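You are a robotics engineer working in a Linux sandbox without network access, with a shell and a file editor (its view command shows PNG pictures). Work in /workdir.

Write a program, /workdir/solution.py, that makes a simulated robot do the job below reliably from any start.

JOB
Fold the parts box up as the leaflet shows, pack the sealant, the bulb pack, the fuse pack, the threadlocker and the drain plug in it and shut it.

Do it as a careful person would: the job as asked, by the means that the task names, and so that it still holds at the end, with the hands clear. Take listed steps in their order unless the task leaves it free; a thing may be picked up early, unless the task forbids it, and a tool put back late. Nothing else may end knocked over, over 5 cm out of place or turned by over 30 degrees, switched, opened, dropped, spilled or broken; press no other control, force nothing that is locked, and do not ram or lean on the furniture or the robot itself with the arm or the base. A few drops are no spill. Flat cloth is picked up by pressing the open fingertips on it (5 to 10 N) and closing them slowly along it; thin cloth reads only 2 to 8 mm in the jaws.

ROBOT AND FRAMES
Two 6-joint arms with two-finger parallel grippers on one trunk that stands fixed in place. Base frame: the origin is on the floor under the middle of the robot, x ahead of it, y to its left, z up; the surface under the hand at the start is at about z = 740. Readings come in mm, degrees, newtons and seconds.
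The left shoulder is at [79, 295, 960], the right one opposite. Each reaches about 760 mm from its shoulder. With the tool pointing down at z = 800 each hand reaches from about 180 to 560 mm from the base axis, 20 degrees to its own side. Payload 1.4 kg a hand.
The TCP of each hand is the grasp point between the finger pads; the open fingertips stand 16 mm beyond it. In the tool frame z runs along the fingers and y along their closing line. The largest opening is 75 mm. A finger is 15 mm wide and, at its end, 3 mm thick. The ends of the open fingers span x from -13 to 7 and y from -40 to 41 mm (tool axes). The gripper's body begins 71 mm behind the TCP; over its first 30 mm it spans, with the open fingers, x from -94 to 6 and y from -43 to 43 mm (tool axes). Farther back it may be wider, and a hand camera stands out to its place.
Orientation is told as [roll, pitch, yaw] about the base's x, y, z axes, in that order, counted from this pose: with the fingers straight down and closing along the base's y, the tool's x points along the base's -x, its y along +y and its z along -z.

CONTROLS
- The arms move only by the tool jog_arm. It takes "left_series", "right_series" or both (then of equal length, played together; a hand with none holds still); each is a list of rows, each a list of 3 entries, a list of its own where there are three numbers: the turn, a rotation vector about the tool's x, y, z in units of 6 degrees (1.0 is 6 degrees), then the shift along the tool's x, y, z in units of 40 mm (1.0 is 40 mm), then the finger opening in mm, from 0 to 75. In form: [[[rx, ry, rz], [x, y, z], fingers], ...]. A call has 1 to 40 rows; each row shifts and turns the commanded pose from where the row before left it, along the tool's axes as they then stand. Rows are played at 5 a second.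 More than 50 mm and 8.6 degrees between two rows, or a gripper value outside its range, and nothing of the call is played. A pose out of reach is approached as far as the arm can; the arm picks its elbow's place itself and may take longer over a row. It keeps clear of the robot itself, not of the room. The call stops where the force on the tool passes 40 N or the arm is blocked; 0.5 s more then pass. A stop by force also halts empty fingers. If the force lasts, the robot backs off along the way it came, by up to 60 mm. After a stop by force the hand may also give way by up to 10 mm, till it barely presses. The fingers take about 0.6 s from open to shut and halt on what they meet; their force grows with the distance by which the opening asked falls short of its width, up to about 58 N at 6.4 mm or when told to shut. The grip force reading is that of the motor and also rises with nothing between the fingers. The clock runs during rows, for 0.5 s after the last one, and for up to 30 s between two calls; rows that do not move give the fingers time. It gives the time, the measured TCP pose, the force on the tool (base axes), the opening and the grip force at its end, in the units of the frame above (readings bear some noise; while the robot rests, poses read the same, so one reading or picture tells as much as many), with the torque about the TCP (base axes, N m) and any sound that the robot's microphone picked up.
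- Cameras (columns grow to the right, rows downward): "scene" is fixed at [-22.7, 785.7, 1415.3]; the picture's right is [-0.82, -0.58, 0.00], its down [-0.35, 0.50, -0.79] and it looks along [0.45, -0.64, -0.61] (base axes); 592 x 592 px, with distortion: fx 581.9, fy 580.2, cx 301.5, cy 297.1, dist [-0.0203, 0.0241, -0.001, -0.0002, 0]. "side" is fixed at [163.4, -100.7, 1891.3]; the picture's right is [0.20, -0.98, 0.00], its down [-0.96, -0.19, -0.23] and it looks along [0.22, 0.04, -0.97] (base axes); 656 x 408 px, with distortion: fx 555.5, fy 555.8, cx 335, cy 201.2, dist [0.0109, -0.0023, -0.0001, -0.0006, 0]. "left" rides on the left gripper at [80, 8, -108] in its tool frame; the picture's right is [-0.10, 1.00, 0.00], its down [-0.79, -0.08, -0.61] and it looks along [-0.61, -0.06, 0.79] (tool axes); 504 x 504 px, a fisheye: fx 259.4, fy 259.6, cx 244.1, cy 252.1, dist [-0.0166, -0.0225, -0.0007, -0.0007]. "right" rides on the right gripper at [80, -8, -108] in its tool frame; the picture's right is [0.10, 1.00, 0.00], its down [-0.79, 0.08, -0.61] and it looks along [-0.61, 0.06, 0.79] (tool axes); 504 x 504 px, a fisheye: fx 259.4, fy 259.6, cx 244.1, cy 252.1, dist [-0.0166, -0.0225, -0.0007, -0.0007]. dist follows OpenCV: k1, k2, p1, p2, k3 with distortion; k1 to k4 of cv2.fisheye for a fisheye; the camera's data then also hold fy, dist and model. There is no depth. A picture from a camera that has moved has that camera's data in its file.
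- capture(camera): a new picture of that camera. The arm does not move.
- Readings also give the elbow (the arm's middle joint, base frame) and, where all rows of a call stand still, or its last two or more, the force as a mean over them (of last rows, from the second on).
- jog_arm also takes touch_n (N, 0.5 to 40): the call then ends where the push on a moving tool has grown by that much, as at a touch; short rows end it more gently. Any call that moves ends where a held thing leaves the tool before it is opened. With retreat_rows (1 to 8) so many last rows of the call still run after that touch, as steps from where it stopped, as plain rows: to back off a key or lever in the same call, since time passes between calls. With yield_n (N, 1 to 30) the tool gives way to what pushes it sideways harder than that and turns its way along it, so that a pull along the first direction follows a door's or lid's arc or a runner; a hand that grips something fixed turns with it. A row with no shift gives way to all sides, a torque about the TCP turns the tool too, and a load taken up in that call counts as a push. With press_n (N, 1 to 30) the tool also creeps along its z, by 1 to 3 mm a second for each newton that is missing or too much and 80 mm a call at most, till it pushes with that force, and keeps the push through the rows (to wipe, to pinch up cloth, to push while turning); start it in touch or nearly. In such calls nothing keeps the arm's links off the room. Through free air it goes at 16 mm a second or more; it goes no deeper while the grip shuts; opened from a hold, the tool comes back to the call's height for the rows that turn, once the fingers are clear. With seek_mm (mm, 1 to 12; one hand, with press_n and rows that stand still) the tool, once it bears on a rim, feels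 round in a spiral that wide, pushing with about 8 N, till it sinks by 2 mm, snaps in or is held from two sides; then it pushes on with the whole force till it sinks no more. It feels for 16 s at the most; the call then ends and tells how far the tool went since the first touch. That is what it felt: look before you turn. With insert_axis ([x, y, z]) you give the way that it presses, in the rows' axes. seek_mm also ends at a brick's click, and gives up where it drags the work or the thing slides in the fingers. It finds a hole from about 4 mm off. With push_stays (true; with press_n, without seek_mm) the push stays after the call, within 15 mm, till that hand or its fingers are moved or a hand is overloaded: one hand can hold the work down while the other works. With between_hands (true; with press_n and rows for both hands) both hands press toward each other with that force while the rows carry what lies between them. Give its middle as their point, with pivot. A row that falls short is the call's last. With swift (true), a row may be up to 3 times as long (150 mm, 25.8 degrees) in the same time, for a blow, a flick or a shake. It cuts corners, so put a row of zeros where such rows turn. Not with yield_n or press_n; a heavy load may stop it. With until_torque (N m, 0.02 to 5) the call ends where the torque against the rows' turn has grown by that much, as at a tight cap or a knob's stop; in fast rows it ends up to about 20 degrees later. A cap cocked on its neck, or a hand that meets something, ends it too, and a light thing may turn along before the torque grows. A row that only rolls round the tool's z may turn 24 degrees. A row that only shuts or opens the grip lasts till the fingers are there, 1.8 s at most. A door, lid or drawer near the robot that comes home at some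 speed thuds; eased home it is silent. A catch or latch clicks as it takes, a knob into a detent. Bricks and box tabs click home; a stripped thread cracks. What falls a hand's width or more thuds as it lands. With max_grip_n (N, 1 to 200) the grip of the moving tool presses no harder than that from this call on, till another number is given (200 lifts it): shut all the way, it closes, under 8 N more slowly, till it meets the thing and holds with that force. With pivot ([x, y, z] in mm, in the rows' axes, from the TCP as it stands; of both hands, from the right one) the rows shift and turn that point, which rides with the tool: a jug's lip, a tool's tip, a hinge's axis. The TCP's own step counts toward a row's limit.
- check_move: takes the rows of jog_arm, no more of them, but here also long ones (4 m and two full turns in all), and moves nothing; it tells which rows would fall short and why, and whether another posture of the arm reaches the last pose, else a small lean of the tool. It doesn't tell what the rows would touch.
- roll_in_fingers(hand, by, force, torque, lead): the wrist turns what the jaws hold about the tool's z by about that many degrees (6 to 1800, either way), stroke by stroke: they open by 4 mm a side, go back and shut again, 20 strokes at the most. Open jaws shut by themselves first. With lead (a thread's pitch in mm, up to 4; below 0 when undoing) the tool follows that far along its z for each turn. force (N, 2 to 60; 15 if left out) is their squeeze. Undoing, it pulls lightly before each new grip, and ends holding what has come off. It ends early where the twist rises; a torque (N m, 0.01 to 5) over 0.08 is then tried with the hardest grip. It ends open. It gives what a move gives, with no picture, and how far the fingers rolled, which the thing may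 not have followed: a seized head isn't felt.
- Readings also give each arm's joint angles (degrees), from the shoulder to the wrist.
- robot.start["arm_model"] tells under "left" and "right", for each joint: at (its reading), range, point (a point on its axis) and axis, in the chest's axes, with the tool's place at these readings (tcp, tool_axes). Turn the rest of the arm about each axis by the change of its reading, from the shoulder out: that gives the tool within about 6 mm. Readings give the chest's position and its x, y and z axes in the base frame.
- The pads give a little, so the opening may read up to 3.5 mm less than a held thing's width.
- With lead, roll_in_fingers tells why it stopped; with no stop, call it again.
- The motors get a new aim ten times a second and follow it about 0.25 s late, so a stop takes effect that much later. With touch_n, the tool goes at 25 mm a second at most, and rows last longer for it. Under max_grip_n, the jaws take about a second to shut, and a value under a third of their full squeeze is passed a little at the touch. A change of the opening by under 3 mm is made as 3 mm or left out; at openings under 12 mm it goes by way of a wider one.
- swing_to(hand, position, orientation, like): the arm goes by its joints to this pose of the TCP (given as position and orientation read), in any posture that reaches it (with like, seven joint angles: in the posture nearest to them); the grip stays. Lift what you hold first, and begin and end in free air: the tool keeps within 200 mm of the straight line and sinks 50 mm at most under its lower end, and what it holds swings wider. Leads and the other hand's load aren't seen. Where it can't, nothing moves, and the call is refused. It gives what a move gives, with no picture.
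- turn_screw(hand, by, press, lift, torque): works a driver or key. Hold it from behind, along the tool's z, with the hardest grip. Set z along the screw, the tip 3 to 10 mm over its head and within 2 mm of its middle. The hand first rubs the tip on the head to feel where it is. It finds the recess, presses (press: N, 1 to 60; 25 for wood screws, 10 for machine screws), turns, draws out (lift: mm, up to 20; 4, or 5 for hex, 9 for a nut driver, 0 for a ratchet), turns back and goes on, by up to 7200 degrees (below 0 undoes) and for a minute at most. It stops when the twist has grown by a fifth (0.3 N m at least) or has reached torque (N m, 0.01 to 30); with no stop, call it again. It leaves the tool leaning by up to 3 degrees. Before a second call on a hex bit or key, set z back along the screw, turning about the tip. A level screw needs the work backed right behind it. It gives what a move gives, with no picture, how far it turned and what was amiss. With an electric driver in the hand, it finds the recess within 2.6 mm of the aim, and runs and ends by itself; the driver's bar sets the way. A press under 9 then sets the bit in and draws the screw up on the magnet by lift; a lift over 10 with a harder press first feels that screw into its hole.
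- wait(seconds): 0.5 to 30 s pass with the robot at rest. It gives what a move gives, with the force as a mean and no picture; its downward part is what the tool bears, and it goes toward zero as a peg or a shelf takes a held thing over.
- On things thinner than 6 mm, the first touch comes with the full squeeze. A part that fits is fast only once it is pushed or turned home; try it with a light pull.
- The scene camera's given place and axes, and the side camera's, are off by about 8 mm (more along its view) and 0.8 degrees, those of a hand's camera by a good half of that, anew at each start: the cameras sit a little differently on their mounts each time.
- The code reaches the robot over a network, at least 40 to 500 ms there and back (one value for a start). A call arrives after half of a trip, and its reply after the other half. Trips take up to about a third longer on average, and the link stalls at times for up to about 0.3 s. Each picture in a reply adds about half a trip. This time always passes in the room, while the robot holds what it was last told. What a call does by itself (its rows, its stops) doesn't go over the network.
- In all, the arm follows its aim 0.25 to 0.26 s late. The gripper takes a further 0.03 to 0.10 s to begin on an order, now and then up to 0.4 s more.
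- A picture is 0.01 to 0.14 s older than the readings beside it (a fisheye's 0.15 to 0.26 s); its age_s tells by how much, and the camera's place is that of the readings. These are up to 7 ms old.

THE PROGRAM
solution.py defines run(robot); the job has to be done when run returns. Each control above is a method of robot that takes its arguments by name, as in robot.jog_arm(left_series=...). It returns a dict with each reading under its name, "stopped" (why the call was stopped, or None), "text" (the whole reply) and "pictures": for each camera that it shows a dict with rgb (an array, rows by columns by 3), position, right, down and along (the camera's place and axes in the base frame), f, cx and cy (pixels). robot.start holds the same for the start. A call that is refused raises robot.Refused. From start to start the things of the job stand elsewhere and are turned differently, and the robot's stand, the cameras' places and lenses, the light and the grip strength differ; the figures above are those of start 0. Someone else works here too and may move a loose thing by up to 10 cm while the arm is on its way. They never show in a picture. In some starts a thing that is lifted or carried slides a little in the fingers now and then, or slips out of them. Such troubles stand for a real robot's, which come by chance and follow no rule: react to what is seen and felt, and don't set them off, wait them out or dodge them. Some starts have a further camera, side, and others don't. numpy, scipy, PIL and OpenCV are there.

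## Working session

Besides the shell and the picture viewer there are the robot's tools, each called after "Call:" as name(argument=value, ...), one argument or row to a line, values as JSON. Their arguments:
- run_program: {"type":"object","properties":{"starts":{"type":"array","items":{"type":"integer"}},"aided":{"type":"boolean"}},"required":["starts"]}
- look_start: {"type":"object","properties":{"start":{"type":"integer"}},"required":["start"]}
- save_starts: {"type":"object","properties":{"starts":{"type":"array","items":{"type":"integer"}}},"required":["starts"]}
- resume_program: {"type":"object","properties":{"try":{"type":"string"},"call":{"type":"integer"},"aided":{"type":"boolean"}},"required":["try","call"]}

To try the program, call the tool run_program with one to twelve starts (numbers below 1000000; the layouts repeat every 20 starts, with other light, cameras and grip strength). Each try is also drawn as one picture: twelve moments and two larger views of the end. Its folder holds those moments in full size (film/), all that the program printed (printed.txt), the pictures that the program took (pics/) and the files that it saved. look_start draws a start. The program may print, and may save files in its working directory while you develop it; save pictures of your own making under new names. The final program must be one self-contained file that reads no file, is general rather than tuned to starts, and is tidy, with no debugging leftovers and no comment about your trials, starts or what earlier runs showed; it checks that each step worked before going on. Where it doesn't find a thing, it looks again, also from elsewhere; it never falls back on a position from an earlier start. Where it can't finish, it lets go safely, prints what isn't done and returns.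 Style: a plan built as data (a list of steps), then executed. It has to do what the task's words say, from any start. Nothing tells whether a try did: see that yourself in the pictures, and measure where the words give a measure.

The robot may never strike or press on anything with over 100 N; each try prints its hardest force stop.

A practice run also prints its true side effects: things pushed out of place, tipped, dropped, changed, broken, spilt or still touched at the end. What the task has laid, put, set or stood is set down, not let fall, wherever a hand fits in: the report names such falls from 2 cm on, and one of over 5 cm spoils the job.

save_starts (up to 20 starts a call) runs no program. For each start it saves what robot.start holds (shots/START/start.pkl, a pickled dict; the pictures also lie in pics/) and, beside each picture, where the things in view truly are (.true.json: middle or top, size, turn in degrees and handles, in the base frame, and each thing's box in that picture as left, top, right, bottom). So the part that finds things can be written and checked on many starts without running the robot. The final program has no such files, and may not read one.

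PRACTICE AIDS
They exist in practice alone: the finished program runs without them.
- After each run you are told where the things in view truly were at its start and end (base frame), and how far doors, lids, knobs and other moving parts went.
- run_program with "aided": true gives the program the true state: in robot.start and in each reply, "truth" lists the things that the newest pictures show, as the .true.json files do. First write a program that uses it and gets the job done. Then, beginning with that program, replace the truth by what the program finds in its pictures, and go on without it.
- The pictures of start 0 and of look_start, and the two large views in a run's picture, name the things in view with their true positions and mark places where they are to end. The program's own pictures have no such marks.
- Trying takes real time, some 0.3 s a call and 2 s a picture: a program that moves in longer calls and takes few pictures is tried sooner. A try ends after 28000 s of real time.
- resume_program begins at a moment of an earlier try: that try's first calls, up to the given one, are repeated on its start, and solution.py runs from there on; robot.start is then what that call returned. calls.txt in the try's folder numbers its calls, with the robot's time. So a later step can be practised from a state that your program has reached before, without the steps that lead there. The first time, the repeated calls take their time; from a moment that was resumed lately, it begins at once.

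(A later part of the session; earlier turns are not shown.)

View /workdir/v/m.png

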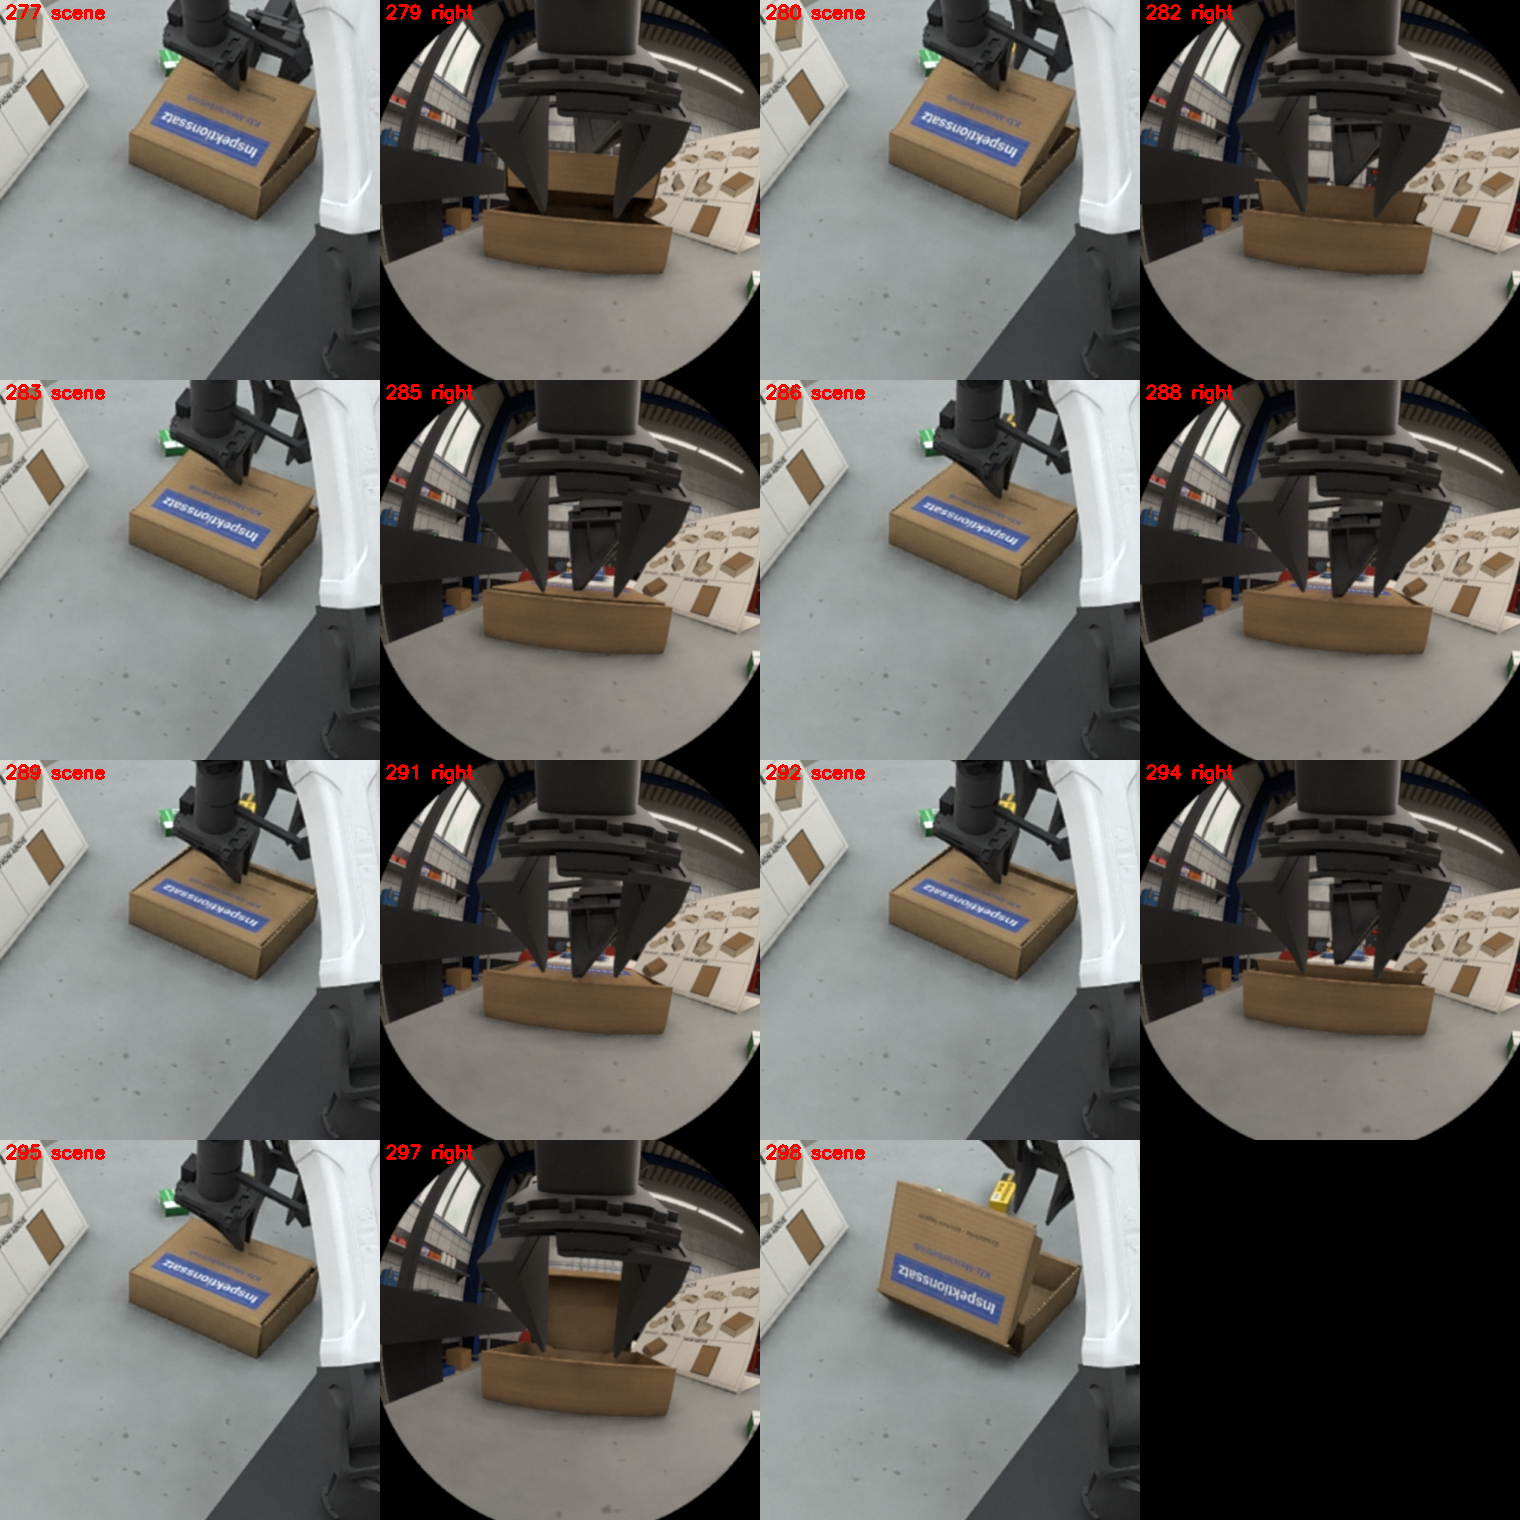

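```bash
cd /workdir; python3 - <<'E'
s=open('src/p6_fold.py').read()
s=s.replace('''    def peek(self, arm, *names):''','''    def on_corner(self, lid, flap, reach, force=(0, 0), x=20, pitch=10, wall=88, low=29):
        """One fingertip on the lid, `reach` from its front edge, and the other on the flap."""
        upper = self.on_lid("lid", PANELS["lid"].length - reach, 0, wall, lid, x=x)
        line = upper - self.on_lid("flap", low, 0, wall, lid, flap, x)
        at = fingertip(1, norm(line))
        return self.way(hand_pose(upper, 0, pitch, math.degrees(math.atan2(line[2], line[1])), at), norm(line), (0, *force), at)

    def peek(self, arm, *names):''')
open('src/p6_fold.py','w').write(s)
E
cat > /tmp/t.py <<'E'
import sys; sys.path.insert(0,'/workdir/dev')
from proto import *
tap,b,f=begin(Fake(0),frame(rz(-2),(373,-31,740)));R,L=f.front,f.back
def balls(arm,w):
    q,m=joints_for(arm.side,w.pose);return arm_balls(arm.side,q,w.opening),m
for name,mk in [('p52',lambda x:f.way(hand_pose((x,-77,55),90,52,at=vec(7,0,16)),20)),('p60',lambda x:f.way(hand_pose((x,-77,55),90,60,at=vec(7,0,16)),20)),
   ('r55',lambda x:f.way(hand_pose((x,-77,55),0,0,55),12)),('y60',lambda x:f.way(hand_pose((x,-77,55),60,52,at=vec(7,0,16)),20)),('y45',lambda x:f.way(hand_pose((x,-77,55),45,52,at=vec(7,0,16)),20))]:
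  for xr in(0,-40,-70):
    rb,m=balls(R,mk(xr));out=[]
    for xl in(0,20,45):
        g=[]
        for lid,flap,a in((50,108,30),(62,108,40),(72,108,52),(78,104,55)):
            lb,ml=balls(L,f.on_corner(lid,flap,a,x=xl));g.append(gap_to_balls(lb,rb))
        out.append(np.round(g).astype(int).tolist()+[round(ml)])
    print(name,xr,round(m),round(gap_to_block(rb,*CHEST_PLATE)),round((rb[16:,2]-rb[16:,3]).min()-740),out)
for lid,flap,a in((50,0,30),(50,70,30),(50,108,30),(62,108,40),(72,108,52),(78,104,55)):
    w=f.on_corner(lid,flap,a);T=inverse(f.box.pose)@w.pose;print(lid,flap,round(w.opening),apply(T,fingertip(-1,w.opening)),apply(T,fingertip(1,w.opening)),T[:3,2].round(2).tolist(),f.on_lid('flap',44.8,0,88,lid,flap))
E
python3 /tmp/t.py
```

```text
p52 0 39 170 55 [[-1, -15, -18, -25, -34], [4, -11, -8, -19, -46], [9, -7, -4, -5, -61]]
p52 -40 36 131 55 [[-1, -18, -12, -22, -34], [10, -9, -2, -5, -46], [22, 7, 13, 14, -61]]
p52 -70 28 101 55 [[14, 0, 4, 1, -34], [28, 14, 11, 3, -46], [42, 31, 18, 9, -61]]
p60 0 30 170 33 [[12, -3, -15, -7, -34], [18, 6, -1, 2, -46], [25, 8, 7, 7, -61]]
p60 -40 31 130 33 [[11, -4, -11, -6, -34], [23, 6, 3, 6, -46], [37, 21, 21, 22, -61]]
p60 -70 25 100 33 [[27, 9, 10, 12, -34], [40, 23, 24, 17, -46], [53, 40, 32, 25, -61]]
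r55 0 34 110 62 [[54, 30, 12, 6, -34], [58, 36, 16, 11, -46], [66, 44, 26, 18, -61]]
r55 -40 34 71 62 [[54, 30, 11, 5, -34], [58, 36, 20, 14, -46], [66, 46, 33, 28, -61]]
r55 -70 34 42 62 [[55, 31, 17, 14, -34], [58, 36, 27, 25, -46], [65, 46, 37, 35, -61]]
y60 0 27 124 55 [[-3, -20, -16, -12, -34], [7, -11, -3, -2, -46], [20, 3, 4, 8, -61]]
y60 -40 18 84 55 [[9, -6, -10, -5, -34], [21, 5, 4, 1, -46], [37, 21, 6, 3, -61]]
y60 -70 12 54 55 [[30, 16, -6, -15, -34], [44, 17, -3, -12, -46], [50, 24, 8, -2, -61]]
y45 0 22 91 55 [[-6, -22, -14, -8, -34], [3, -11, -3, -4, -46], [18, 6, 8, 0, -61]]
y45 -40 14 51 55 [[14, -1, -5, -7, -34], [27, 10, 3, -6, -46], [43, 17, -1, -3, -61]]
y45 -70 9 21 55 [[36, 14, -10, -17, -34], [42, 12, -10, -20, -46], [44, 17, 0, -9, -61]]
50 0 59 [ 13.1 -51.5 177.2] [ 20.   -7.7 138.3] [0.13, -0.67, -0.73] [  0.  -63.3 188.4]
50 70 50 [ 18.8 -57.2 144.9] [ 20.   -7.7 138.3] [0.17, -0.13, -0.98] [  0.  -71.1 137.6]
50 108 37 [ 21.2 -44.  131.5] [ 20.   -7.7 138.3] [0.17, 0.19, -0.97] [  0.  -50.4 117. ]
62 108 44 [ 21.6 -57.2 103.4] [ 20.  -14.5 112.5] [0.17, 0.21, -0.96] [  0.  -60.5  87.8]
72 108 53 [ 22.2 -63.6  78.3] [ 20.  -11.8  90.5] [0.17, 0.23, -0.96] [  0.  -64.1  62.3]
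78 104 58 [ 23.  -67.3  62.9] [ 20.  -12.2  79.7] [0.17, 0.3, -0.94] [  0.  -67.3  46.8]
```

```bash
cd /workdir; cat > /tmp/t.py <<'E'
import sys; sys.path.insert(0,'/workdir/dev')
from proto import *
tap,b,f=begin(Fake(0),frame(rz(-2),(373,-31,740)));R,L=f.front,f.back
def balls(arm,w):
    q,m=joints_for(arm.side,w.pose);return arm_balls(arm.side,q,w.opening),m
for name,mk in [('p52',lambda x:f.way(hand_pose((x,-77,55),90,52,at=vec(7,0,16)),20)),('p60',lambda x:f.way(hand_pose((x,-77,55),90,60,at=vec(7,0,16)),20)),
   ('r55',lambda x:f.way(hand_pose((x,-77,55),0,0,55),12)),('y110',lambda x:f.way(hand_pose((x,-77,55),105,55,at=vec(7,0,16)),20))]:
  for xr in(0,40,75):
    rb,m=balls(R,mk(xr));out=[]
    for xl,p in((-50,15),(-30,25),(0,35)):
        g=[]
        for lid,flap,a in((50,108,30),(62,108,40),(72,108,52),(78,104,55)):
            lb,ml=balls(L,f.on_corner(lid,flap,a,x=xl,pitch=p));g.append(gap_to_balls(lb,rb))
        out.append(np.round(g).astype(int).tolist()+[round(ml),round(gap_to_block(lb,*CHEST_PLATE))])
    print(name,xr,round(m),round((rb[16:,2]-rb[16:,3]).min()-740),out)
E
python3 /tmp/t.py
```

```text
p52 0 39 55 [[-1, -13, -19, -22, 9, 66], [-2, -17, -17, -21, 18, 55], [-9, -25, -25, -23, 27, 61]]
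p52 40 38 55 [[14, -10, -25, -13, 9, 66], [12, -14, -16, -17, 18, 55], [2, -12, -20, -19, 27, 61]]
p52 75 38 55 [[27, 4, 1, 1, 9, 66], [32, 5, -6, -4, 18, 55], [23, 2, -19, -17, 27, 61]]
p60 0 30 33 [[12, -8, -21, -14, 9, 66], [12, -11, -18, -18, 18, 55], [5, -9, -13, -18, 27, 61]]
p60 40 30 33 [[27, 2, -18, -19, 9, 66], [25, 1, -13, -21, 18, 55], [17, -4, -13, -15, 27, 61]]
p60 75 30 33 [[38, 12, 5, 3, 9, 66], [43, 14, -2, -3, 18, 55], [34, 12, -9, -15, 27, 61]]
r55 0 34 62 [[54, 40, 20, 7, 9, 66], [56, 36, 20, 6, 18, 55], [54, 29, 11, -2, 27, 61]]
r55 40 34 62 [[59, 47, 32, 18, 9, 66], [61, 51, 35, 18, 18, 55], [62, 46, 31, 16, 27, 61]]
r55 75 34 62 [[65, 58, 56, 46, 9, 66], [70, 61, 56, 43, 18, 55], [71, 63, 51, 35, 27, 61]]
y110 0 27 47 [[9, -9, -22, -14, 9, 66], [9, -15, -22, -17, 18, 55], [1, -10, -19, -19, 27, 61]]
y110 40 25 47 [[26, -2, -15, -15, 9, 66], [26, 1, -15, -20, 18, 55], [15, -3, -16, -18, 27, 61]]
y110 75 23 47 [[38, 15, 10, 9, 9, 66], [43, 15, 2, 2, 18, 55], [36, 13, -9, -12, 27, 61]]
```

```bash
cd /workdir; cat > /tmp/t.py <<'E'
import sys; sys.path.insert(0,'/workdir/dev')
from proto import *
tap,b,f=begin(Fake(0),frame(rz(-2),(373,-31,740)));R,L=f.front,f.back
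def balls(arm,w):
    q,m=joints_for(arm.side,w.pose);return arm_balls(arm.side,q,w.opening),m
P=((50,108,42),(62,108,52),(72,108,66),(78,104,70))
for name,mk in [('p60',lambda x:f.way(hand_pose((x,-77,55),90,60,at=vec(7,0,16)),20)),
   ('r50',lambda x:f.way(hand_pose((x,-77,55),0,0,50),12)),('r55',lambda x:f.way(hand_pose((x,-77,55),0,0,55),12)),('r55p',lambda x:f.way(hand_pose((x,-77,55),15,-10,55),12))]:
  for xr in(10,30,50):
    rb,m=balls(R,mk(xr));out=[]
    for xl,p in((-40,10),(-25,15),(-10,22)):
        g=[]
        for lid,flap,a in P:
            lb,ml=balls(L,f.on_corner(lid,flap,a,x=xl,pitch=p,low=27));g.append(gap_to_balls(lb,rb))
        out.append(np.round(g).astype(int).tolist()+[round(ml),round(gap_to_block(lb,*CHEST_PLATE))])
    print(name,xr,round(m),round((rb[16:,2]-rb[16:,3]).min()-740),out)
for lid,flap,a in P:
    w=f.on_corner(lid,flap,a,low=27);T=inverse(f.box.pose)@w.pose;print(lid,flap,round(w.opening),apply(T,fingertip(-1,w.opening)),apply(T,fingertip(1,w.opening)),T[:3,2].round(2).tolist(),f.on_lid('flap',44.8,0,88,lid,flap))
E
python3 /tmp/t.py
```

```text
p60 10 30 33 [[26, 0, -10, -10, 20, 88], [26, -1, -9, -11, 24, 85], [23, 1, -5, -8, 31, 78]]
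p60 30 30 33 [[32, 4, -1, -7, 20, 88], [29, 4, -4, -7, 24, 85], [28, 0, -5, -11, 31, 78]]
p60 50 30 33 [[41, 9, -9, -10, 20, 88], [37, 9, -6, -9, 24, 85], [35, 9, -5, -8, 31, 78]]
r50 10 39 70 [[68, 41, 20, 8, 20, 88], [64, 37, 19, 6, 24, 85], [59, 35, 17, 5, 31, 78]]
r50 30 39 70 [[78, 48, 22, 6, 20, 88], [72, 47, 25, 8, 24, 85], [68, 44, 24, 10, 31, 78]]
r50 50 39 70 [[86, 53, 29, 15, 20, 88], [84, 54, 29, 13, 24, 85], [78, 56, 32, 14, 31, 78]]
r55 10 34 62 [[75, 48, 27, 15, 20, 88], [70, 45, 26, 12, 24, 85], [63, 40, 22, 9, 31, 78]]
r55 30 34 62 [[85, 56, 30, 14, 20, 88], [79, 54, 32, 16, 24, 85], [73, 50, 32, 17, 31, 78]]
r55 50 34 62 [[94, 60, 36, 22, 20, 88], [90, 62, 36, 20, 24, 85], [85, 62, 40, 22, 31, 78]]
r55p 10 32 48 [[84, 53, 27, 10, 20, 88], [76, 51, 30, 12, 24, 85], [68, 43, 23, 13, 31, 78]]
r55p 30 27 48 [[93, 59, 35, 21, 20, 88], [89, 61, 35, 18, 24, 85], [80, 56, 38, 20, 31, 78]]
r55p 50 21 48 [[100, 69, 48, 36, 20, 88], [101, 69, 46, 31, 24, 85], [93, 71, 47, 31, 31, 78]]
50 108 45 [ 19.5 -43.2 133.2] [ 20.    1.2 130.3] [0.17, -0.07, -0.98] [  0.  -50.4 117. ]
62 108 53 [ 20.2 -56.8 105.2] [ 20.   -4.1 106.5] [0.17, 0.03, -0.98] [  0.  -60.5  87.8]
72 108 65 [ 21.  -63.5  80.2] [20.   1.3 85.7] [0.17, 0.09, -0.98] [  0.  -64.1  62.3]
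78 104 71 [ 22.  -67.3  64.8] [20.   2.4 76. ] [0.17, 0.16, -0.97] [  0.  -67.3  46.8]
```

```bash
cd /workdir; python3 - <<'E'
s=open('src/p6_fold.py').read()
s=s.replace('''        return self.way(hand_pose((0, y, z), 90, 52, at=vec(7, 0, 16)), 50, (0, 0, -force), vec(7, 0, 16))
''','''        at = fingertip(1, 14)
        return self.way(hand_pose((40, y, z), 0, 0, 55, at), 14, (0, 0, -force), at)
''')
s=s.replace('''        self.bench.travel(self.front, self.on_front(-77, 90))
        self.bench.move(self.front, self.on_front(-77, 62), step=12)
        self.bench.move(self.front, self.on_front(-77, 55), self.on_front(-77, 55, 18), step=4)
''','''        self.bench.travel(self.front, self.on_front(-95, 95))
        self.bench.move(self.front, self.on_front(-78, 63), step=12)
        self.bench.move(self.front, self.on_front(-77.5, 55), self.on_front(-77.5, 55, 18), step=4)
''')
s=s.replace('force=(0, 0), x=20, pitch=10, wall=88, low=29)','force=(0, 0), x=-15, pitch=18, wall=88, low=27)')
s=s.replace('''def pushing_lid(self, wall, lid, along=132, gap=0, force=0, pitch=10):
        point = self.on_lid("lid", along, -gap, wall, lid)
        roll = np.interp(wall + lid, (90, 170), (-52, -22))''','''def pushing_lid(self, wall, lid, along=132, gap=0, force=0, pitch=10, x=0):
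        point = self.on_lid("lid", along, -gap, wall, lid, x=x)
        roll = np.interp(wall + lid, (90, 170), (-52, -40))''')
open('src/p6_fold.py','w').write(s)
E
cat > solution.py <<'E'
import sys; sys.path.insert(0,'/workdir/dev')
from proto import *
def run(robot,pose=None):
    tap,b,f=resume(robot,'052',221);R,L=f.front,f.back
    def see(*c):
        p=f.box.pose;f.see(*c,keep=False);print('    ',f.tip(L),L.force,L.width,f.tip(R))
        if norm(f.box.pose-p)>25: raise Trouble('moved')
    try:
        f.raise_hand(R,60);f.hold(R,0,158,38,above=60);f.fold_over(L,'flap',0,0,15,120,18,1,-25,30);f.see('b',flap=68)
        f.raise_hand(R,100);f.grip_front()
        f.lift_lid();f.box.angles['back wall']=15;f.see('b')
        b.travel(L,f.pushing_lid(14,0,205,0));b.move(L,f.pushing_lid(5,0,185,0),f.pushing_lid(5,0,132,0),step=12)
        b.move(L,*(f.pushing_lid(a,0,132,4,1.5) for a in np.linspace(10,90,12)),step=14)
        f.box.angles.update({'back wall':90,'lid':20})
        b.move(L,*(f.pushing_lid(91,a,132,3,1.5) for a in np.linspace(0,25,5)[1:]),step=14,still=10);see('f')
        b.move(L,f.pushing_lid(90,10,132,5),*(f.pushing_lid(a,10,132,15) for a in(80,65,50,38)),step=15)
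        f.box.angles.update({'back wall':48,'lid':10})
        f.ungrip_front();f.hold_front();see('f')
    except Trouble as e: print('TROUBLE',e)
    finally: tap.save()
E
cd dev; python3 dry.py
```

```text
-- 
     [  0.   26.8 175. ] [0 0 0] 14.0 [ 30. -78.  28.]
     [ -0.  223.9 121.2] [0 0 0] 14.0 [ 40.  -81.5  49.3]
time 92.10000000000001
```

Call:
resume_program(
  try="052_start0",
  call=221,
  aided=true,
)

```text
start 0: the program ran to its end; ended at 642 s after 43 calls; force stops 0; side effects: kit box roll is still touched; picture: runs/057_start0/film.png
truly, at the start (base frame, mm): parts box middle [379.0, 64.0, 741.0], turned 3.0 degrees; sealant middle [486.0, -311.0, 751.0], turned 105.0 degrees; parts box inside top [379.0, 66.0, 743.0], turned 3.0 degrees; bulb pack middle [421.0, -202.0, 751.0], turned 12.0 degrees; fuse pack middle [570.0, -217.0, 749.0], turned -45.0 degrees; threadlocker middle [595.0, 478.0, 750.0], turned -70.0 degrees; drain plug middle [497.0, 384.0, 751.0], turned 11.0 degrees; parts box back wall middle [373.0, 172.0, 741.0], turned to -0.0 degrees (shut 90.0, open 0.0); parts box lid middle [367.0, 275.0, 741.0], turned to 0.0 degrees (shut 90.0, open 0.0); parts box left lid wing middle [250.0, 272.0, 741.0], turned to 0.0 degrees (shut 90.0, open 0.0); parts box left back ear middle [245.0, 164.0, 741.0], turned to 0.0 degrees (shut 90.0, open 0.0); parts box lid flap middle [362.0, 373.0, 741.0], turned to 0.0 degrees (shut 90.0, open 0.0); parts box right lid wing middle [484.0, 285.0, 741.0], turned to 0.0 degrees (shut 90.0, open 0.0); parts box right back ear middle [501.0, 179.0, 741.0], turned to 0.0 degrees (shut 90.0, open 0.0); parts box left side middle [251.0, 57.0, 741.0], turned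 to 0.0 degrees (shut 90.0, open 0.0); parts box right side middle [507.0, 71.0, 741.0], turned to 0.0 degrees (shut 90.0, open 0.0)
truly, at the end (base frame, mm): parts box middle [374.0, -29.0, 741.0], turned -2.0 degrees; sealant middle [486.0, -311.0, 751.0], turned 105.0 degrees; parts box inside top [374.0, -27.0, 743.0], turned -2.0 degrees; bulb pack middle [340.0, -451.0, 751.0], turned 12.0 degrees; fuse pack middle [570.0, -217.0, 749.0], turned -45.0 degrees; threadlocker middle [595.0, 478.0, 750.0], turned -70.0 degrees; drain plug middle [497.0, 384.0, 751.0], turned 11.0 degrees; parts box wall top middle [371.0, -108.0, 795.0], turned to 88.8 degrees (shut 90.0, open 0.0); parts box lid flap middle [380.0, 178.0, 915.0], turned to 67.3 degrees (shut 90.0, open 0.0); parts box front wall middle [371.0, -111.0, 768.0], turned to 89.5 degrees (shut 90.0, open 0.0); parts box inner wall middle [371.0, -104.0, 769.0], turned to 90.4 degrees (shut 90.0, open 0.0); parts box lid middle [379.0, 141.0, 836.0], turned to 10.2 degrees (shut 90.0, open 0.0); parts box right side middle [475.0, -32.0, 768.0], turned to 90.7 degrees (shut 90.0, open 0.0); parts box left lid wing middle [284.0, 130.0, 851.0], turned to 97.9 degrees (shut 90.0, open 0.0); parts box right lid wing middle [471.0, 124.0, 851.0], turned to 103.4 degrees (shut 90.0, open 0.0); parts box back wall middle [377.0, 73.0, 759.0], turned to 40.9 degrees (shut 90.0, open 0.0)
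truly, parts that move: parts box back wall turns from 90 (shut) to 0 (open) degrees: -0 at the start, -0 to 40.9 on the way, 40.9 at the end; parts box lid turns from 90 (shut) to 0 (open) degrees: 0 at the start, -0.2 to 26.5 on the way, 10.2 at the end; parts box left lid wing turns from 90 (shut) to 0 (open) degrees: 0 at the start, 0 to 172 on the way, 97.9 at the end; parts box left back ear turns from 90 (shut) to 0 (open) degrees: 0 at the start, 0 to 87 on the way, 87 at the end; parts box lid flap turns from 90 (shut) to 0 (open) degrees: 0 at the start, 0 to 120.7 on the way, 67.3 at the end; parts box right lid wing turns from 90 (shut) to 0 (open) degrees: 0 at the start, 0 to 103.5 on the way, 103.4 at the end; parts box right back ear turns from 90 (shut) to 0 (open) degrees: 0 at the start, 0 to 87.3 on the way, 87.3 at the end; parts box left side turns from 90 (shut) to 0 (open) degrees: 0 at the start, 0 to 90.1 on the way, 90 at the end
  pk flap 104 [  1.5 268.3  41.8] [-2.3  1.5 -3.5] 30.5 #232 {'flap': 101, 'NBE': 87, 'FBE': 86, 'NWi': 98, 'FWi': 104, 'NS': 90, 'FS': 91} [372. -31.] -1
  pk flap 120 [  1.2 259.4  38.6] [-1.4  3.8  2. ] 30.5 #235 {'flap': 116}
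  pk flap [  1.2 259.4  38.6] [-1.4  3.8  2. ] 30.5 #237 {}
#239 {'flap': 66}
  pk [ -2.9 193.5 186.1] [-1.4  4.8 -0.9] 2.4 #249 {'flap': 67, 'WT': 90, 'IW': 91, 'FW': 90, 'lid': 13}
#252 {'lid': 0, 'FBE': 87} [373. -29.] -2
#257 {'lid': 26}
     [ -0.5  26.9 165.3] [-3.3  3.6 -0.1] 14.3 [ 30.3 -80.   25.4]
#264 {'lid': 10, 'BW': 41} [374. -29.] -2
     [ -1.9 225.5 117.8] [-3.6 -2.1  0.5] 14.3 [ 37.5 -83.1  43. ]
```

```bash
cd /workdir; cat > solution.py <<'E'
import sys; sys.path.insert(0,'/workdir/dev')
from proto import *
def run(robot,pose=None):
    tap,b,f=resume(robot,'057',263);R,L=f.front,f.back
    f.box.pose=frame(rz(-2),(374,-29,740))
    def see(*c):
        p=f.box.pose;f.see(*c,keep=False);print('    ',f.tip(L),L.force,L.width,f.tip(R))
        if norm(f.box.pose-p)>25: raise Trouble('moved')
    C=f.on_corner
    def upper(lid,reach,roll,opening,force=0,gap=0):
        at=fingertip(1,opening);p=f.on_lid('lid',153.9-reach,-gap,88,lid,x=-15)
        return f.way(hand_pose(p,0,18,roll,at),opening,(0,0,-force),at)
    try:
        b.move(L,*(f.pushing_lid(a,10,122,4,1,14,-10) for a in np.linspace(42,90,6)),step=14)
        f.box.angles.update({'back wall':90,'lid':60})
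        b.move(L,*(f.pushing_lid(90,a,122,3,1.5,18,-15) for a in np.linspace(10,50,7)[1:]),step=14);see('f','b')
        b.move(L,upper(52,38,-42,60,1.5),step=6,still=2);see('b')
        b.move(L,C(52,68,42,(0,-2)),step=6,still=1);see('b','scene')
        b.move(L,C(54,88,44,(4,-2)),C(56,106,46,(6,-2)),step=5,still=2);see('b','scene')
        for lid,flap,reach in((64,106,54),(71,106,64),(78,103,70)):
            b.move(L,C(lid,flap,reach,(6,-2)),step=5,still=1);see('b','scene')
        f.box.angles.update({'lid':78})
        b.move(L,upper(79,70,-18,75,3),step=5,rotation=4,still=1);see('b','scene')
        f.box.angles.update({'lid':90})
        b.move(L,upper(85,70,-18,75,6),upper(92,70,-18,75,12),step=5,still=5);see('b','scene')
        b.move(L,upper(92,70,-18,75),upper(92,70,-18,75,0,90),step=10);see('b','scene')
        f.free_front();b.hands.robot.wait(seconds=20);see('b','f','scene','side')
    except Trouble as e: print('TROUBLE',e)
    finally: tap.save()
E
tail -4 runs/057_start0/calls.txt; cd dev; python3 dry.py
```

```text
261 637.2 s jog_arm
262 638.8 s jog_arm
263 641.3 s jog_arm
264 641.6 s capture
-- 
  tight left run 14 {'box': (-14, '')}
     [-15.   -9.  136.2] [0 0 0] 14.0 [ 39.  -81.5  49.3]
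     [-21.2 -26.7 149. ] [0 0 0] 60.0 [ 39.  -81.5  49.3]
     [-17.2 -30.2 134.3] [0 0 0] 59.364898860550596 [ 39.  -81.5  49.3]
     [-15.2 -27.3 119.4] [0 0 0] 48.59834562240953 [ 39.  -81.5  49.3]
     [-14.7 -31.8 101.6] [0 0 0] 55.35572347563752 [ 39.  -81.5  49.3]
     [-14.2 -32.   85.4] [0 0 0] 64.20535240037499 [ 39.  -81.5  49.3]
     [-13.2 -32.7  70.6] [0 0 0] 71.0501634924853 [ 39.  -81.5  49.3]
     [-18.6 -33.6  85.6] [0 0 0] 75.0 [ 39.  -81.5  49.3]
     [-18.6 -36.1  66.8] [0 0 0] 75.0 [ 39.  -81.5  49.3]
     [-18.6 -36.1 156.8] [0 0 0] 75.0 [ 39.  -81.5  49.3]
     [-18.6 -36.1 156.8] [0 0 0] 75.0 [  40.  -139.    60.3]
time 31.999999999999996
```

Call:
resume_program(
  try="057_start0",
  call=263,
  aided=true,
)

```text
start 0: the program ran to its end; ended at 665 s after 21 calls; force stops 0; side effects: kit box flap is still touched; picture: runs/058_start0/film.png
truly, at the start (base frame, mm): parts box middle [379.0, 64.0, 741.0], turned 3.0 degrees; sealant middle [486.0, -311.0, 751.0], turned 105.0 degrees; parts box inside top [379.0, 66.0, 743.0], turned 3.0 degrees; bulb pack middle [421.0, -202.0, 751.0], turned 12.0 degrees; fuse pack middle [570.0, -217.0, 749.0], turned -45.0 degrees; threadlocker middle [595.0, 478.0, 750.0], turned -70.0 degrees; drain plug middle [497.0, 384.0, 751.0], turned 11.0 degrees; parts box back wall middle [373.0, 172.0, 741.0], turned to -0.0 degrees (shut 90.0, open 0.0); parts box lid middle [367.0, 275.0, 741.0], turned to 0.0 degrees (shut 90.0, open 0.0); parts box left lid wing middle [250.0, 272.0, 741.0], turned to 0.0 degrees (shut 90.0, open 0.0); parts box left back ear middle [245.0, 164.0, 741.0], turned to 0.0 degrees (shut 90.0, open 0.0); parts box lid flap middle [362.0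, 373.0, 741.0], turned to 0.0 degrees (shut 90.0, open 0.0); parts box right lid wing middle [484.0, 285.0, 741.0], turned to 0.0 degrees (shut 90.0, open 0.0); parts box right back ear middle [501.0, 179.0, 741.0], turned to 0.0 degrees (shut 90.0, open 0.0); parts box left side middle [251.0, 57.0, 741.0], turned to 0.0 degrees (shut 90.0, open 0.0); parts box right side middle [507.0, 71.0, 741.0], turned to 0.0 degrees (shut 90.0, open 0.0)
truly, at the end (base frame, mm): parts box middle [371.0, 2.0, 741.0], turned -4.0 degrees; sealant middle [486.0, -311.0, 751.0], turned 105.0 degrees; bulb pack middle [340.0, -451.0, 751.0], turned 12.0 degrees; fuse pack middle [570.0, -217.0, 749.0], turned -45.0 degrees; threadlocker middle [595.0, 478.0, 750.0], turned -70.0 degrees; drain plug middle [497.0, 384.0, 751.0], turned 11.0 degrees; parts box wall top middle [366.0, -76.0, 795.0], turned to 88.7 degrees (shut 90.0, open 0.0); parts box lid middle [372.0, 9.0, 798.0], turned to 88.7 degrees (shut 90.0, open 0.0); parts box lid flap middle [365.0, -88.0, 794.0], turned to 22.2 degrees (shut 90.0, open 0.0); parts box inner wall middle [366.0, -72.0, 769.0], turned to 90.5 degrees (shut 90.0, open 0.0); parts box front wall middle [365.0, -79.0, 768.0], turned to 89.5 degrees (shut 90.0, open 0.0); parts box left front ear middle [294.0, -70.0, 768.0], turned to 89.6 degrees (shut 90.0, open 0.0); parts box left lid wing middle [277.0, 11.0, 778.0], turned to 97.1 degrees (shut 90.0, open 0.0); parts box left side middle [270.0, 10.0, 768.0], turned to 90.0 degrees (shut 90.0, open 0.0); parts box right lid wing middle [464.0, -3.0, 778.0], turned to 103.0 degrees (shut 90.0, open 0.0); parts box right side middle [472.0, -5.0, 768.0], turned to 90.6 degrees (shut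 90.0, open 0.0)
truly, parts that move: parts box back wall turns from 90 (shut) to 0 (open) degrees: -0 at the start, -0 to 90.5 on the way, 85.8 at the end; parts box lid turns from 90 (shut) to 0 (open) degrees: 0 at the start, -0.2 to 88.7 on the way, 88.7 at the end; parts box left lid wing turns from 90 (shut) to 0 (open) degrees: 0 at the start, 0 to 98 on the way, 97.1 at the end; parts box left back ear turns from 90 (shut) to 0 (open) degrees: 0 at the start, 0 to 87 on the way, 87 at the end; parts box lid flap turns from 90 (shut) to 0 (open) degrees: 0 at the start, 0 to 120.7 on the way, 22.2 at the end; parts box right lid wing turns from 90 (shut) to 0 (open) degrees: 0 at the start, 0 to 103.5 on the way, 103 at the end; parts box right back ear turns from 90 (shut) to 0 (open) degrees: 0 at the start, 0 to 87.3 on the way, 87.3 at the end; parts box left side turns from 90 (shut) to 0 (open) degrees: 0 at the start, 0 to 90.1 on the way, 90 at the end
#267 {'lid': 52, 'WT': 89, 'FW': 90, 'IW': 90, 'flap': 67, 'NWi': 98, 'FWi': 103, 'FS': 91, 'BW': 90} [373. -29.] -2
     [-14.5  -7.5 126.1] [-2.1  3.   2. ] 14.3 [ 38.5 -82.6  43. ]
#269 {'lid': 53, 'NS': 90}
     [-22.7 -19.8 131.5] [-3.3  4.1  0.2] 59.9 [ 38.5 -82.6  43. ]
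#272 {'lid': 62}
     [-20.4 -27.8 120.9] [-4.4  6.   0.4] 59.9 [ 38.5 -82.2  42.6]
#275 {'lid': 72, 'BW': 85} [374. -28.] -2
     [-13.1 -27.7 114.8] [-2.9  0.2  2.4] 48.9 [ 37.5 -83.2  42.7]
#278 {'lid': 76}
     [ -7.6 -29.1 105.2] [-2.7  0.8  5.6] 56.2 [ 37.5 -83.2  42.6]
#281 {}
     [ -7.6 -25.8 105.6] [-3.3  2.3 10.8] 64.8 [ 37.5 -83.3  42.5]
#284 {'lid': 89, 'flap': 22, 'NFE': 90} [371.   2.] -4
     [ -9.9 -35.3  72.3] [-2.8  3.4  6.4] 70.5 [  36.8 -129.7    3. ]
TROUBLE moved
```

```bash
cd /workdir; python3 dev/show.py 058 scene,left,right 265 300 380; python3 dev/tr.py 058 264 290
```

```text
264 l 17 tip [365.8  37.1 168.9] F [1.1, 1.4, -0.3] w 14.3 0.0  
265 l 12 tip [358.2 -36.  126.1] F [-2.1, 3.0, 2.0] w 14.3 0.0  
268 l 6 tip [349.6 -48.  131.5] F [-3.3, 4.1, 0.2] w 59.9 0.3  
270 l 7 tip [351.6 -56.1 120.9] F [-4.4, 6.0, 0.4] w 59.9 0.0  
273 l 6 tip [360.  -55.2 114.8] F [-2.9, 0.2, 2.4] w 48.9 2.4  
276 l 5 tip [365.4 -56.8 105.2] F [-2.7, 0.8, 5.6] w 56.2 1.6  
279 l 5 tip [365.5 -53.5 105.6] F [-3.3, 2.3, 10.8] w 64.8 1.1  
282 l 5 tip [358.6 -32.5  72.3] F [-2.8, 3.4, 6.4] w 70.5 0.1  
```

View /workdir/v/m.png

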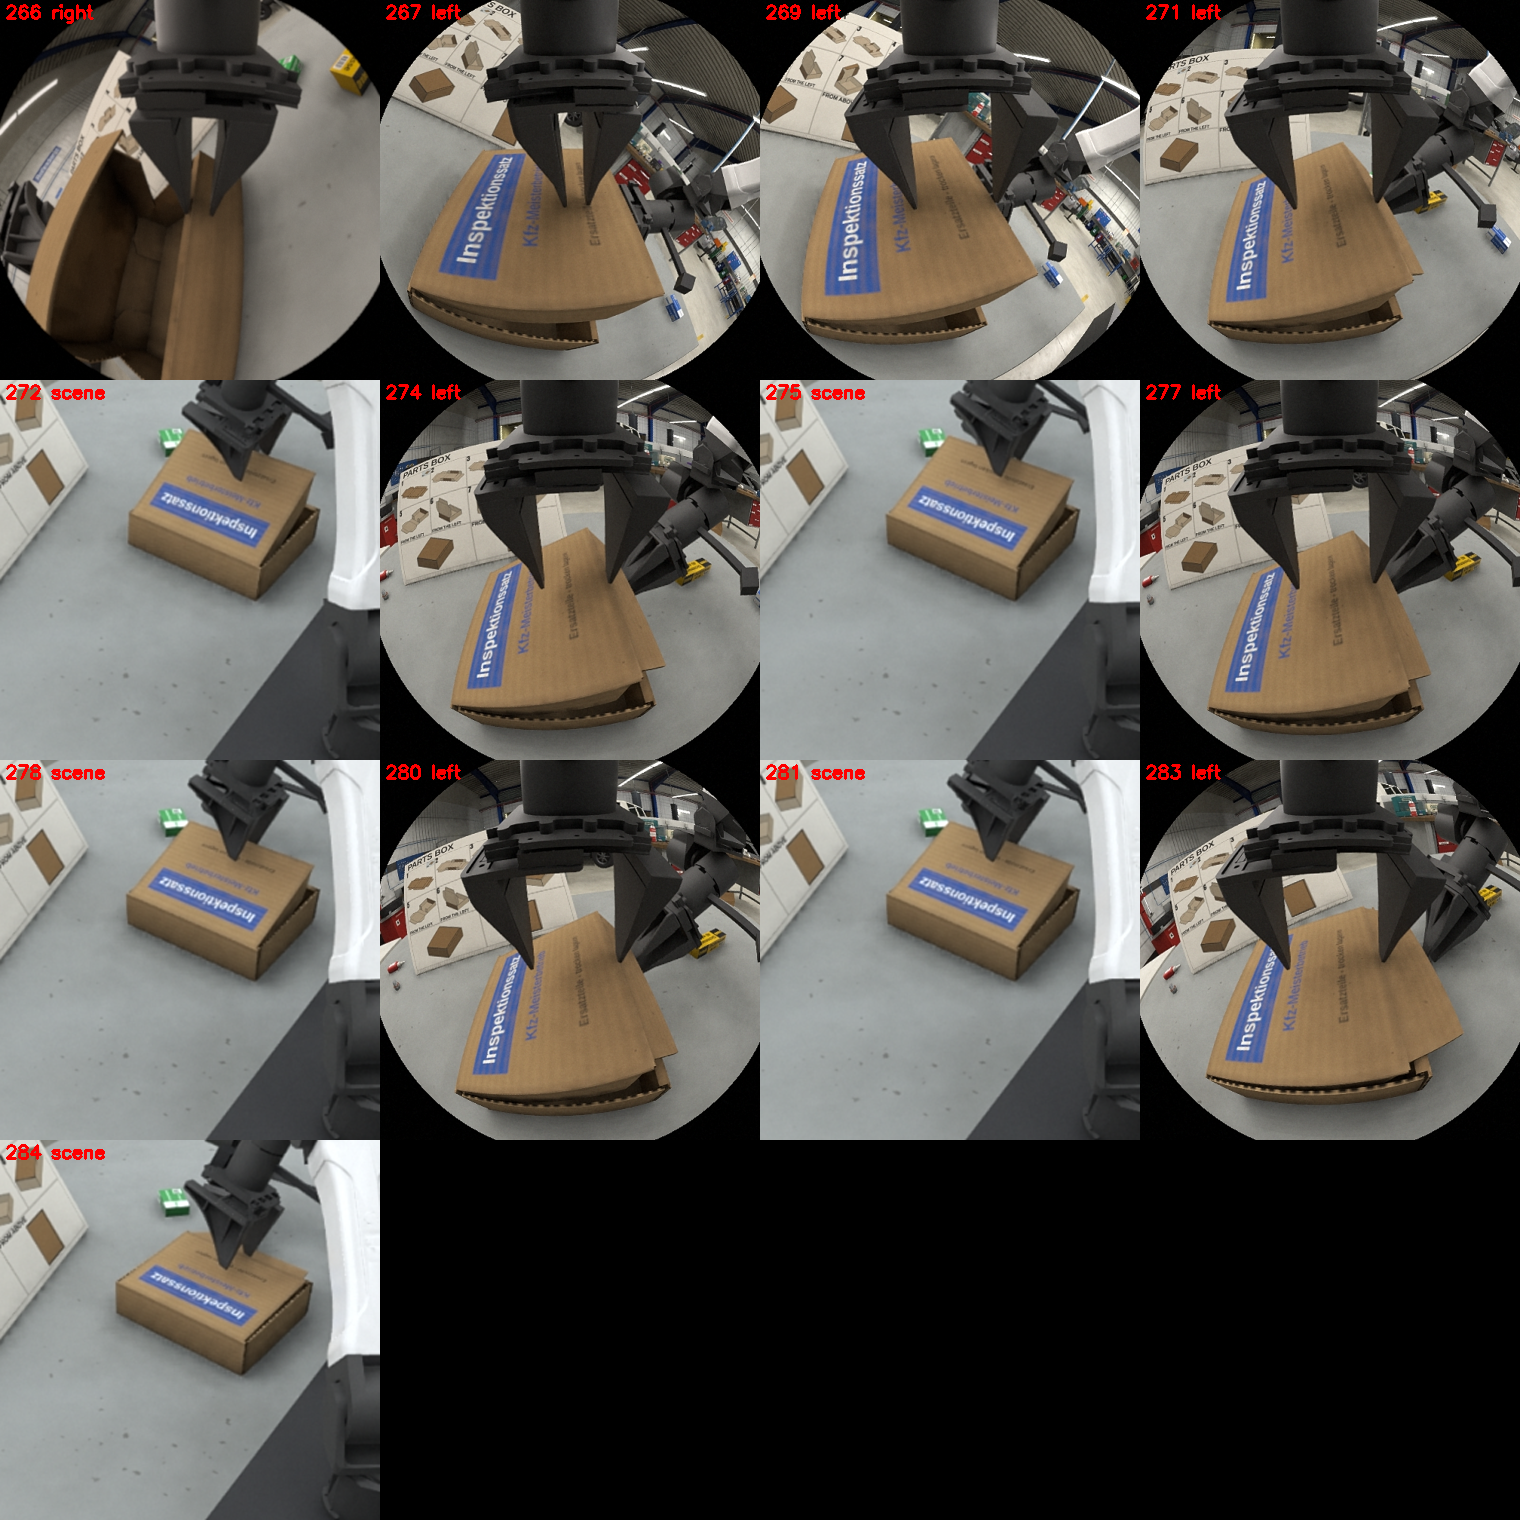

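```bash
cd /workdir; cat > solution.py <<'E'
import sys; sys.path.insert(0,'/workdir/dev')
from proto import *
def run(robot,pose=None):
    tap,b,f=resume(robot,'057',263);R,L=f.front,f.back
    f.box.pose=frame(rz(-2),(374,-29,740))
    def see(*c):
        p=f.box.pose;f.see(*c,keep=False)
        if norm(f.box.pose-p)>12: raise Trouble('moved')
    C=f.on_corner;trim=0
    def T(w,**k):
        nonlocal trim
        trim=b.hands.track(L,[w],trim=trim,within=3,**k)
        print('    err',apply(L.pose,w.at)-apply(w.pose,w.at),turn_of(L.pose[:3,:3]@w.pose[:3,:3].T),L.force,L.width,'trim',trim)
    def upper(lid,reach,roll,opening,force=0,gap=0):
        at=fingertip(1,opening);p=f.on_lid('lid',153.9-reach,-gap,88,lid,x=-15)
        return f.way(hand_pose(p,0,18,roll,at),opening,(0,0,-force),at)
    try:
        b.move(L,*(f.pushing_lid(a,10,122,4,1,14,-10) for a in np.linspace(42,90,6)),step=14)
        f.box.angles.update({'back wall':90,'lid':60})
        b.move(L,*(f.pushing_lid(90,a,122,3,1,18,-15) for a in np.linspace(10,44,6)[1:]),step=14)
        T(upper(50,34,-44,60),step=6);see('b')
        T(upper(50,38,-22,60),step=6);see('b')
        T(C(50,68,40,low=30),step=6);see('b','scene')
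        T(C(52,88,42,(3,-1),low=29),step=5);see('b')
        T(C(56,106,46,(5,-1)),step=5);see('b','scene')
        for lid,flap,reach in((64,106,54),(71,106,64),(78,103,70)):
            T(C(lid,flap,reach,(5,-1)),step=5);see('b','scene')
        f.box.angles.update({'lid':78})
        T(upper(79,70,-18,75,2),step=5,rotation=4);see('b','scene')
        f.box.angles.update({'lid':90})
        b.move(L,upper(85,70,-18,75,6),upper(92,70,-18,75,12),step=5,still=5);see('b','scene')
        b.move(L,upper(92,70,-18,75),upper(92,70,-18,75,0,90),step=10);see('b','scene')
        f.free_front();b.hands.robot.wait(seconds=20);see('b','f','scene','side')
    except Trouble as e: print('TROUBLE',e)
    finally: tap.save()
E
cd dev; python3 dry.py | tail -3
```

```text
    err [0. 0. 0.] [-0.  0.  0.] [0 0 0] 71.0501634924853 trim [ 0. -0.  0.  0. -0.  0.]
    err [ 0. -0.  0.] [-0. -0. -0.] [0 0 0] 75.0 trim [ 0. -0.  0.  0. -0.  0.]
time 32.2
```

Call:
resume_program(
  try="057_start0",
  call=263,
  aided=true,
)

```text
start 0: the program ran to its end; ended at 711 s after 48 calls; force stops 0; side effects: none; picture: runs/059_start0/film.png
truly, at the start (base frame, mm): parts box middle [379.0, 64.0, 741.0], turned 3.0 degrees; sealant middle [486.0, -311.0, 751.0], turned 105.0 degrees; parts box inside top [379.0, 66.0, 743.0], turned 3.0 degrees; bulb pack middle [421.0, -202.0, 751.0], turned 12.0 degrees; fuse pack middle [570.0, -217.0, 749.0], turned -45.0 degrees; threadlocker middle [595.0, 478.0, 750.0], turned -70.0 degrees; drain plug middle [497.0, 384.0, 751.0], turned 11.0 degrees; parts box back wall middle [373.0, 172.0, 741.0], turned to -0.0 degrees (shut 90.0, open 0.0); parts box lid middle [367.0, 275.0, 741.0], turned to 0.0 degrees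 (shut 90.0, open 0.0); parts box left lid wing middle [250.0, 272.0, 741.0], turned to 0.0 degrees (shut 90.0, open 0.0); parts box left back ear middle [245.0, 164.0, 741.0], turned to 0.0 degrees (shut 90.0, open 0.0); parts box lid flap middle [362.0, 373.0, 741.0], turned to 0.0 degrees (shut 90.0, open 0.0); parts box right lid wing middle [484.0, 285.0, 741.0], turned to 0.0 degrees (shut 90.0, open 0.0); parts box right back ear middle [501.0, 179.0, 741.0], turned to 0.0 degrees (shut 90.0, open 0.0); parts box left side middle [251.0, 57.0, 741.0], turned to 0.0 degrees (shut 90.0, open 0.0); parts box right side middle [507.0, 71.0, 741.0], turned to 0.0 degrees (shut 90.0, open 0.0)
truly, at the end (base frame, mm): parts box middle [373.0, -29.0, 742.0], turned -2.0 degrees; sealant middle [486.0, -311.0, 751.0], turned 105.0 degrees; bulb pack middle [340.0, -451.0, 751.0], turned 12.0 degrees; fuse pack middle [570.0, -217.0, 749.0], turned -45.0 degrees; threadlocker middle [595.0, 478.0, 750.0], turned -70.0 degrees; drain plug middle [497.0, 384.0, 751.0], turned 11.0 degrees; parts box wall top middle [371.0, -107.0, 795.0], turned to 90.4 degrees (shut 90.0, open 0.0); parts box front wall middle [371.0, -111.0, 768.0], turned to 89.5 degrees (shut 90.0, open 0.0); parts box inner wall middle [371.0, -104.0, 768.0], turned to 90.0 degrees (shut 90.0, open 0.0); parts box lid flap middle [371.0, -100.0, 766.0], turned to 83.8 degrees (shut 90.0, open 0.0); parts box lid middle [374.0, -22.0, 791.0], turned to 94.6 degrees (shut 90.0, open 0.0); parts box left lid wing middle [279.0, -21.0, 771.0], turned to 96.8 degrees (shut 90.0, open 0.0); parts box left side middle [272.0, -26.0, 768.0], turned to 90.0 degrees (shut 90.0, open 0.0); parts box right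 side middle [475.0, -32.0, 768.0], turned to 90.6 degrees (shut 90.0, open 0.0); parts box back wall middle [376.0, 54.0, 768.0], turned to 87.8 degrees (shut 90.0, open 0.0); parts box left back ear middle [304.0, 52.0, 768.0], turned to 89.5 degrees (shut 90.0, open 0.0)
truly, parts that move: parts box back wall turns from 90 (shut) to 0 (open) degrees: -0 at the start, -0 to 87.8 on the way, 87.8 at the end; parts box lid turns from 90 (shut) to 0 (open) degrees: 0 at the start, 0 to 94.7 on the way, 94.6 at the end; parts box left lid wing turns from 90 (shut) to 0 (open) degrees: 0 at the start, 0 to 97.9 on the way, 96.8 at the end; parts box left back ear turns from 90 (shut) to 0 (open) degrees: 0 at the start, 0 to 89.5 on the way, 89.5 at the end; parts box lid flap turns from 90 (shut) to 0 (open) degrees: 0 at the start, 0 to 103.1 on the way, 83.8 at the end; parts box right lid wing turns from 90 (shut) to 0 (open) degrees: 0 at the start, 0 to 103.4 on the way, 102.6 at the end; parts box right back ear turns from 90 (shut) to 0 (open) degrees: 0 at the start, 0 to 0 on the way, 0 at the end; parts box left side turns from 90 (shut) to 0 (open) degrees: 0 at the start, 0 to 90 on the way, 90 at the end
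    err [-0.3 -1.   2.6] [-0.3 -0.4 -0.3] [ 6.1 -2.6 -0.3] 60.2 trim [-0.1 -1.3  0.5 -1.3 -1.7  0.7]
#269 {'WT': 89, 'flap': 67, 'FW': 90, 'IW': 90, 'lid': 47, 'NWi': 98, 'FS': 91, 'FWi': 103, 'NS': 90} [373. -29.] -2
    err [-0.2  0.5 -1.4] [ 0.3 -0.  -0.1] [ 2.6 -2.3  3.3] 60.2 trim [-0.2 -1.4  0.7 -0.4 -0.9  0.3]
#273 {}
    err [-0.  -2.6  1.3] [-1.  -0.2  0.3] [-3.6  4.4  0.8] 60.2 trim [-0.3 -1.   0.2  0.4 -0.6 -0.1]
#276 {'flap': 71}
    err [-0.5  2.8 -4.2] [0.6 0.4 0.2] [ 5.5 -7.4  2.3] 53.7 trim [ 0.3 -1.6  0.3 -1.6 -1.2  0.2]
#280 {'flap': 91, 'lid': 61}
    err [-0.4  2.6  1. ] [ 0.9  0.2 -0.1] [-1.6  1.6  1.8] 48.6 trim [ 0.3 -1.5  0.7 -3.4 -1.9  0.7]
#284 {'flap': 102, 'lid': 62}
    err [-0.9  1.1  1.3] [ 0.2  0.4 -0. ] [-2.3  3.6  1.6] 55.9 trim [ 0.4 -1.5  1.  -3.9 -1.7  0.8]
#287 {'flap': 99, 'lid': 68}
    err [-1.  -1.5  0.5] [-0.4 -0.3  0.2] [-3.   1.6  2.6] 65.1 trim [ 0.2 -1.2  0.6 -3.5 -1.8  0.5]
#290 {'flap': 95, 'lid': 75}
    err [-0.9 -1.  -2.1] [-0.1  0.4 -0.1] [ 4.5 -8.9  1.2] 71.3 trim [ 0.2 -1.8  0.8 -3.5 -1.   0.5]
#294 {'lid': 83, 'NFE': 90, 'NWi': 97}
    err [ 1.2 -3.4  0.3] [-0.8 -0.3 -0.2] [-0.8 -0.8 -2. ] 74.2 trim [-0.3 -1.9  0.2 -1.1 -1.   0.5]
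#299 {'flap': 93, 'lid': 84}
#302 {'WT': 90, 'lid': 95, 'flap': 84}
#305 {}
#311 {'BW': 88, 'NBE': 90}
```

```bash
cd /workdir; python3 dev/show.py 059 scene,left,right,side 274 320 300
```

```text
(no output)
```

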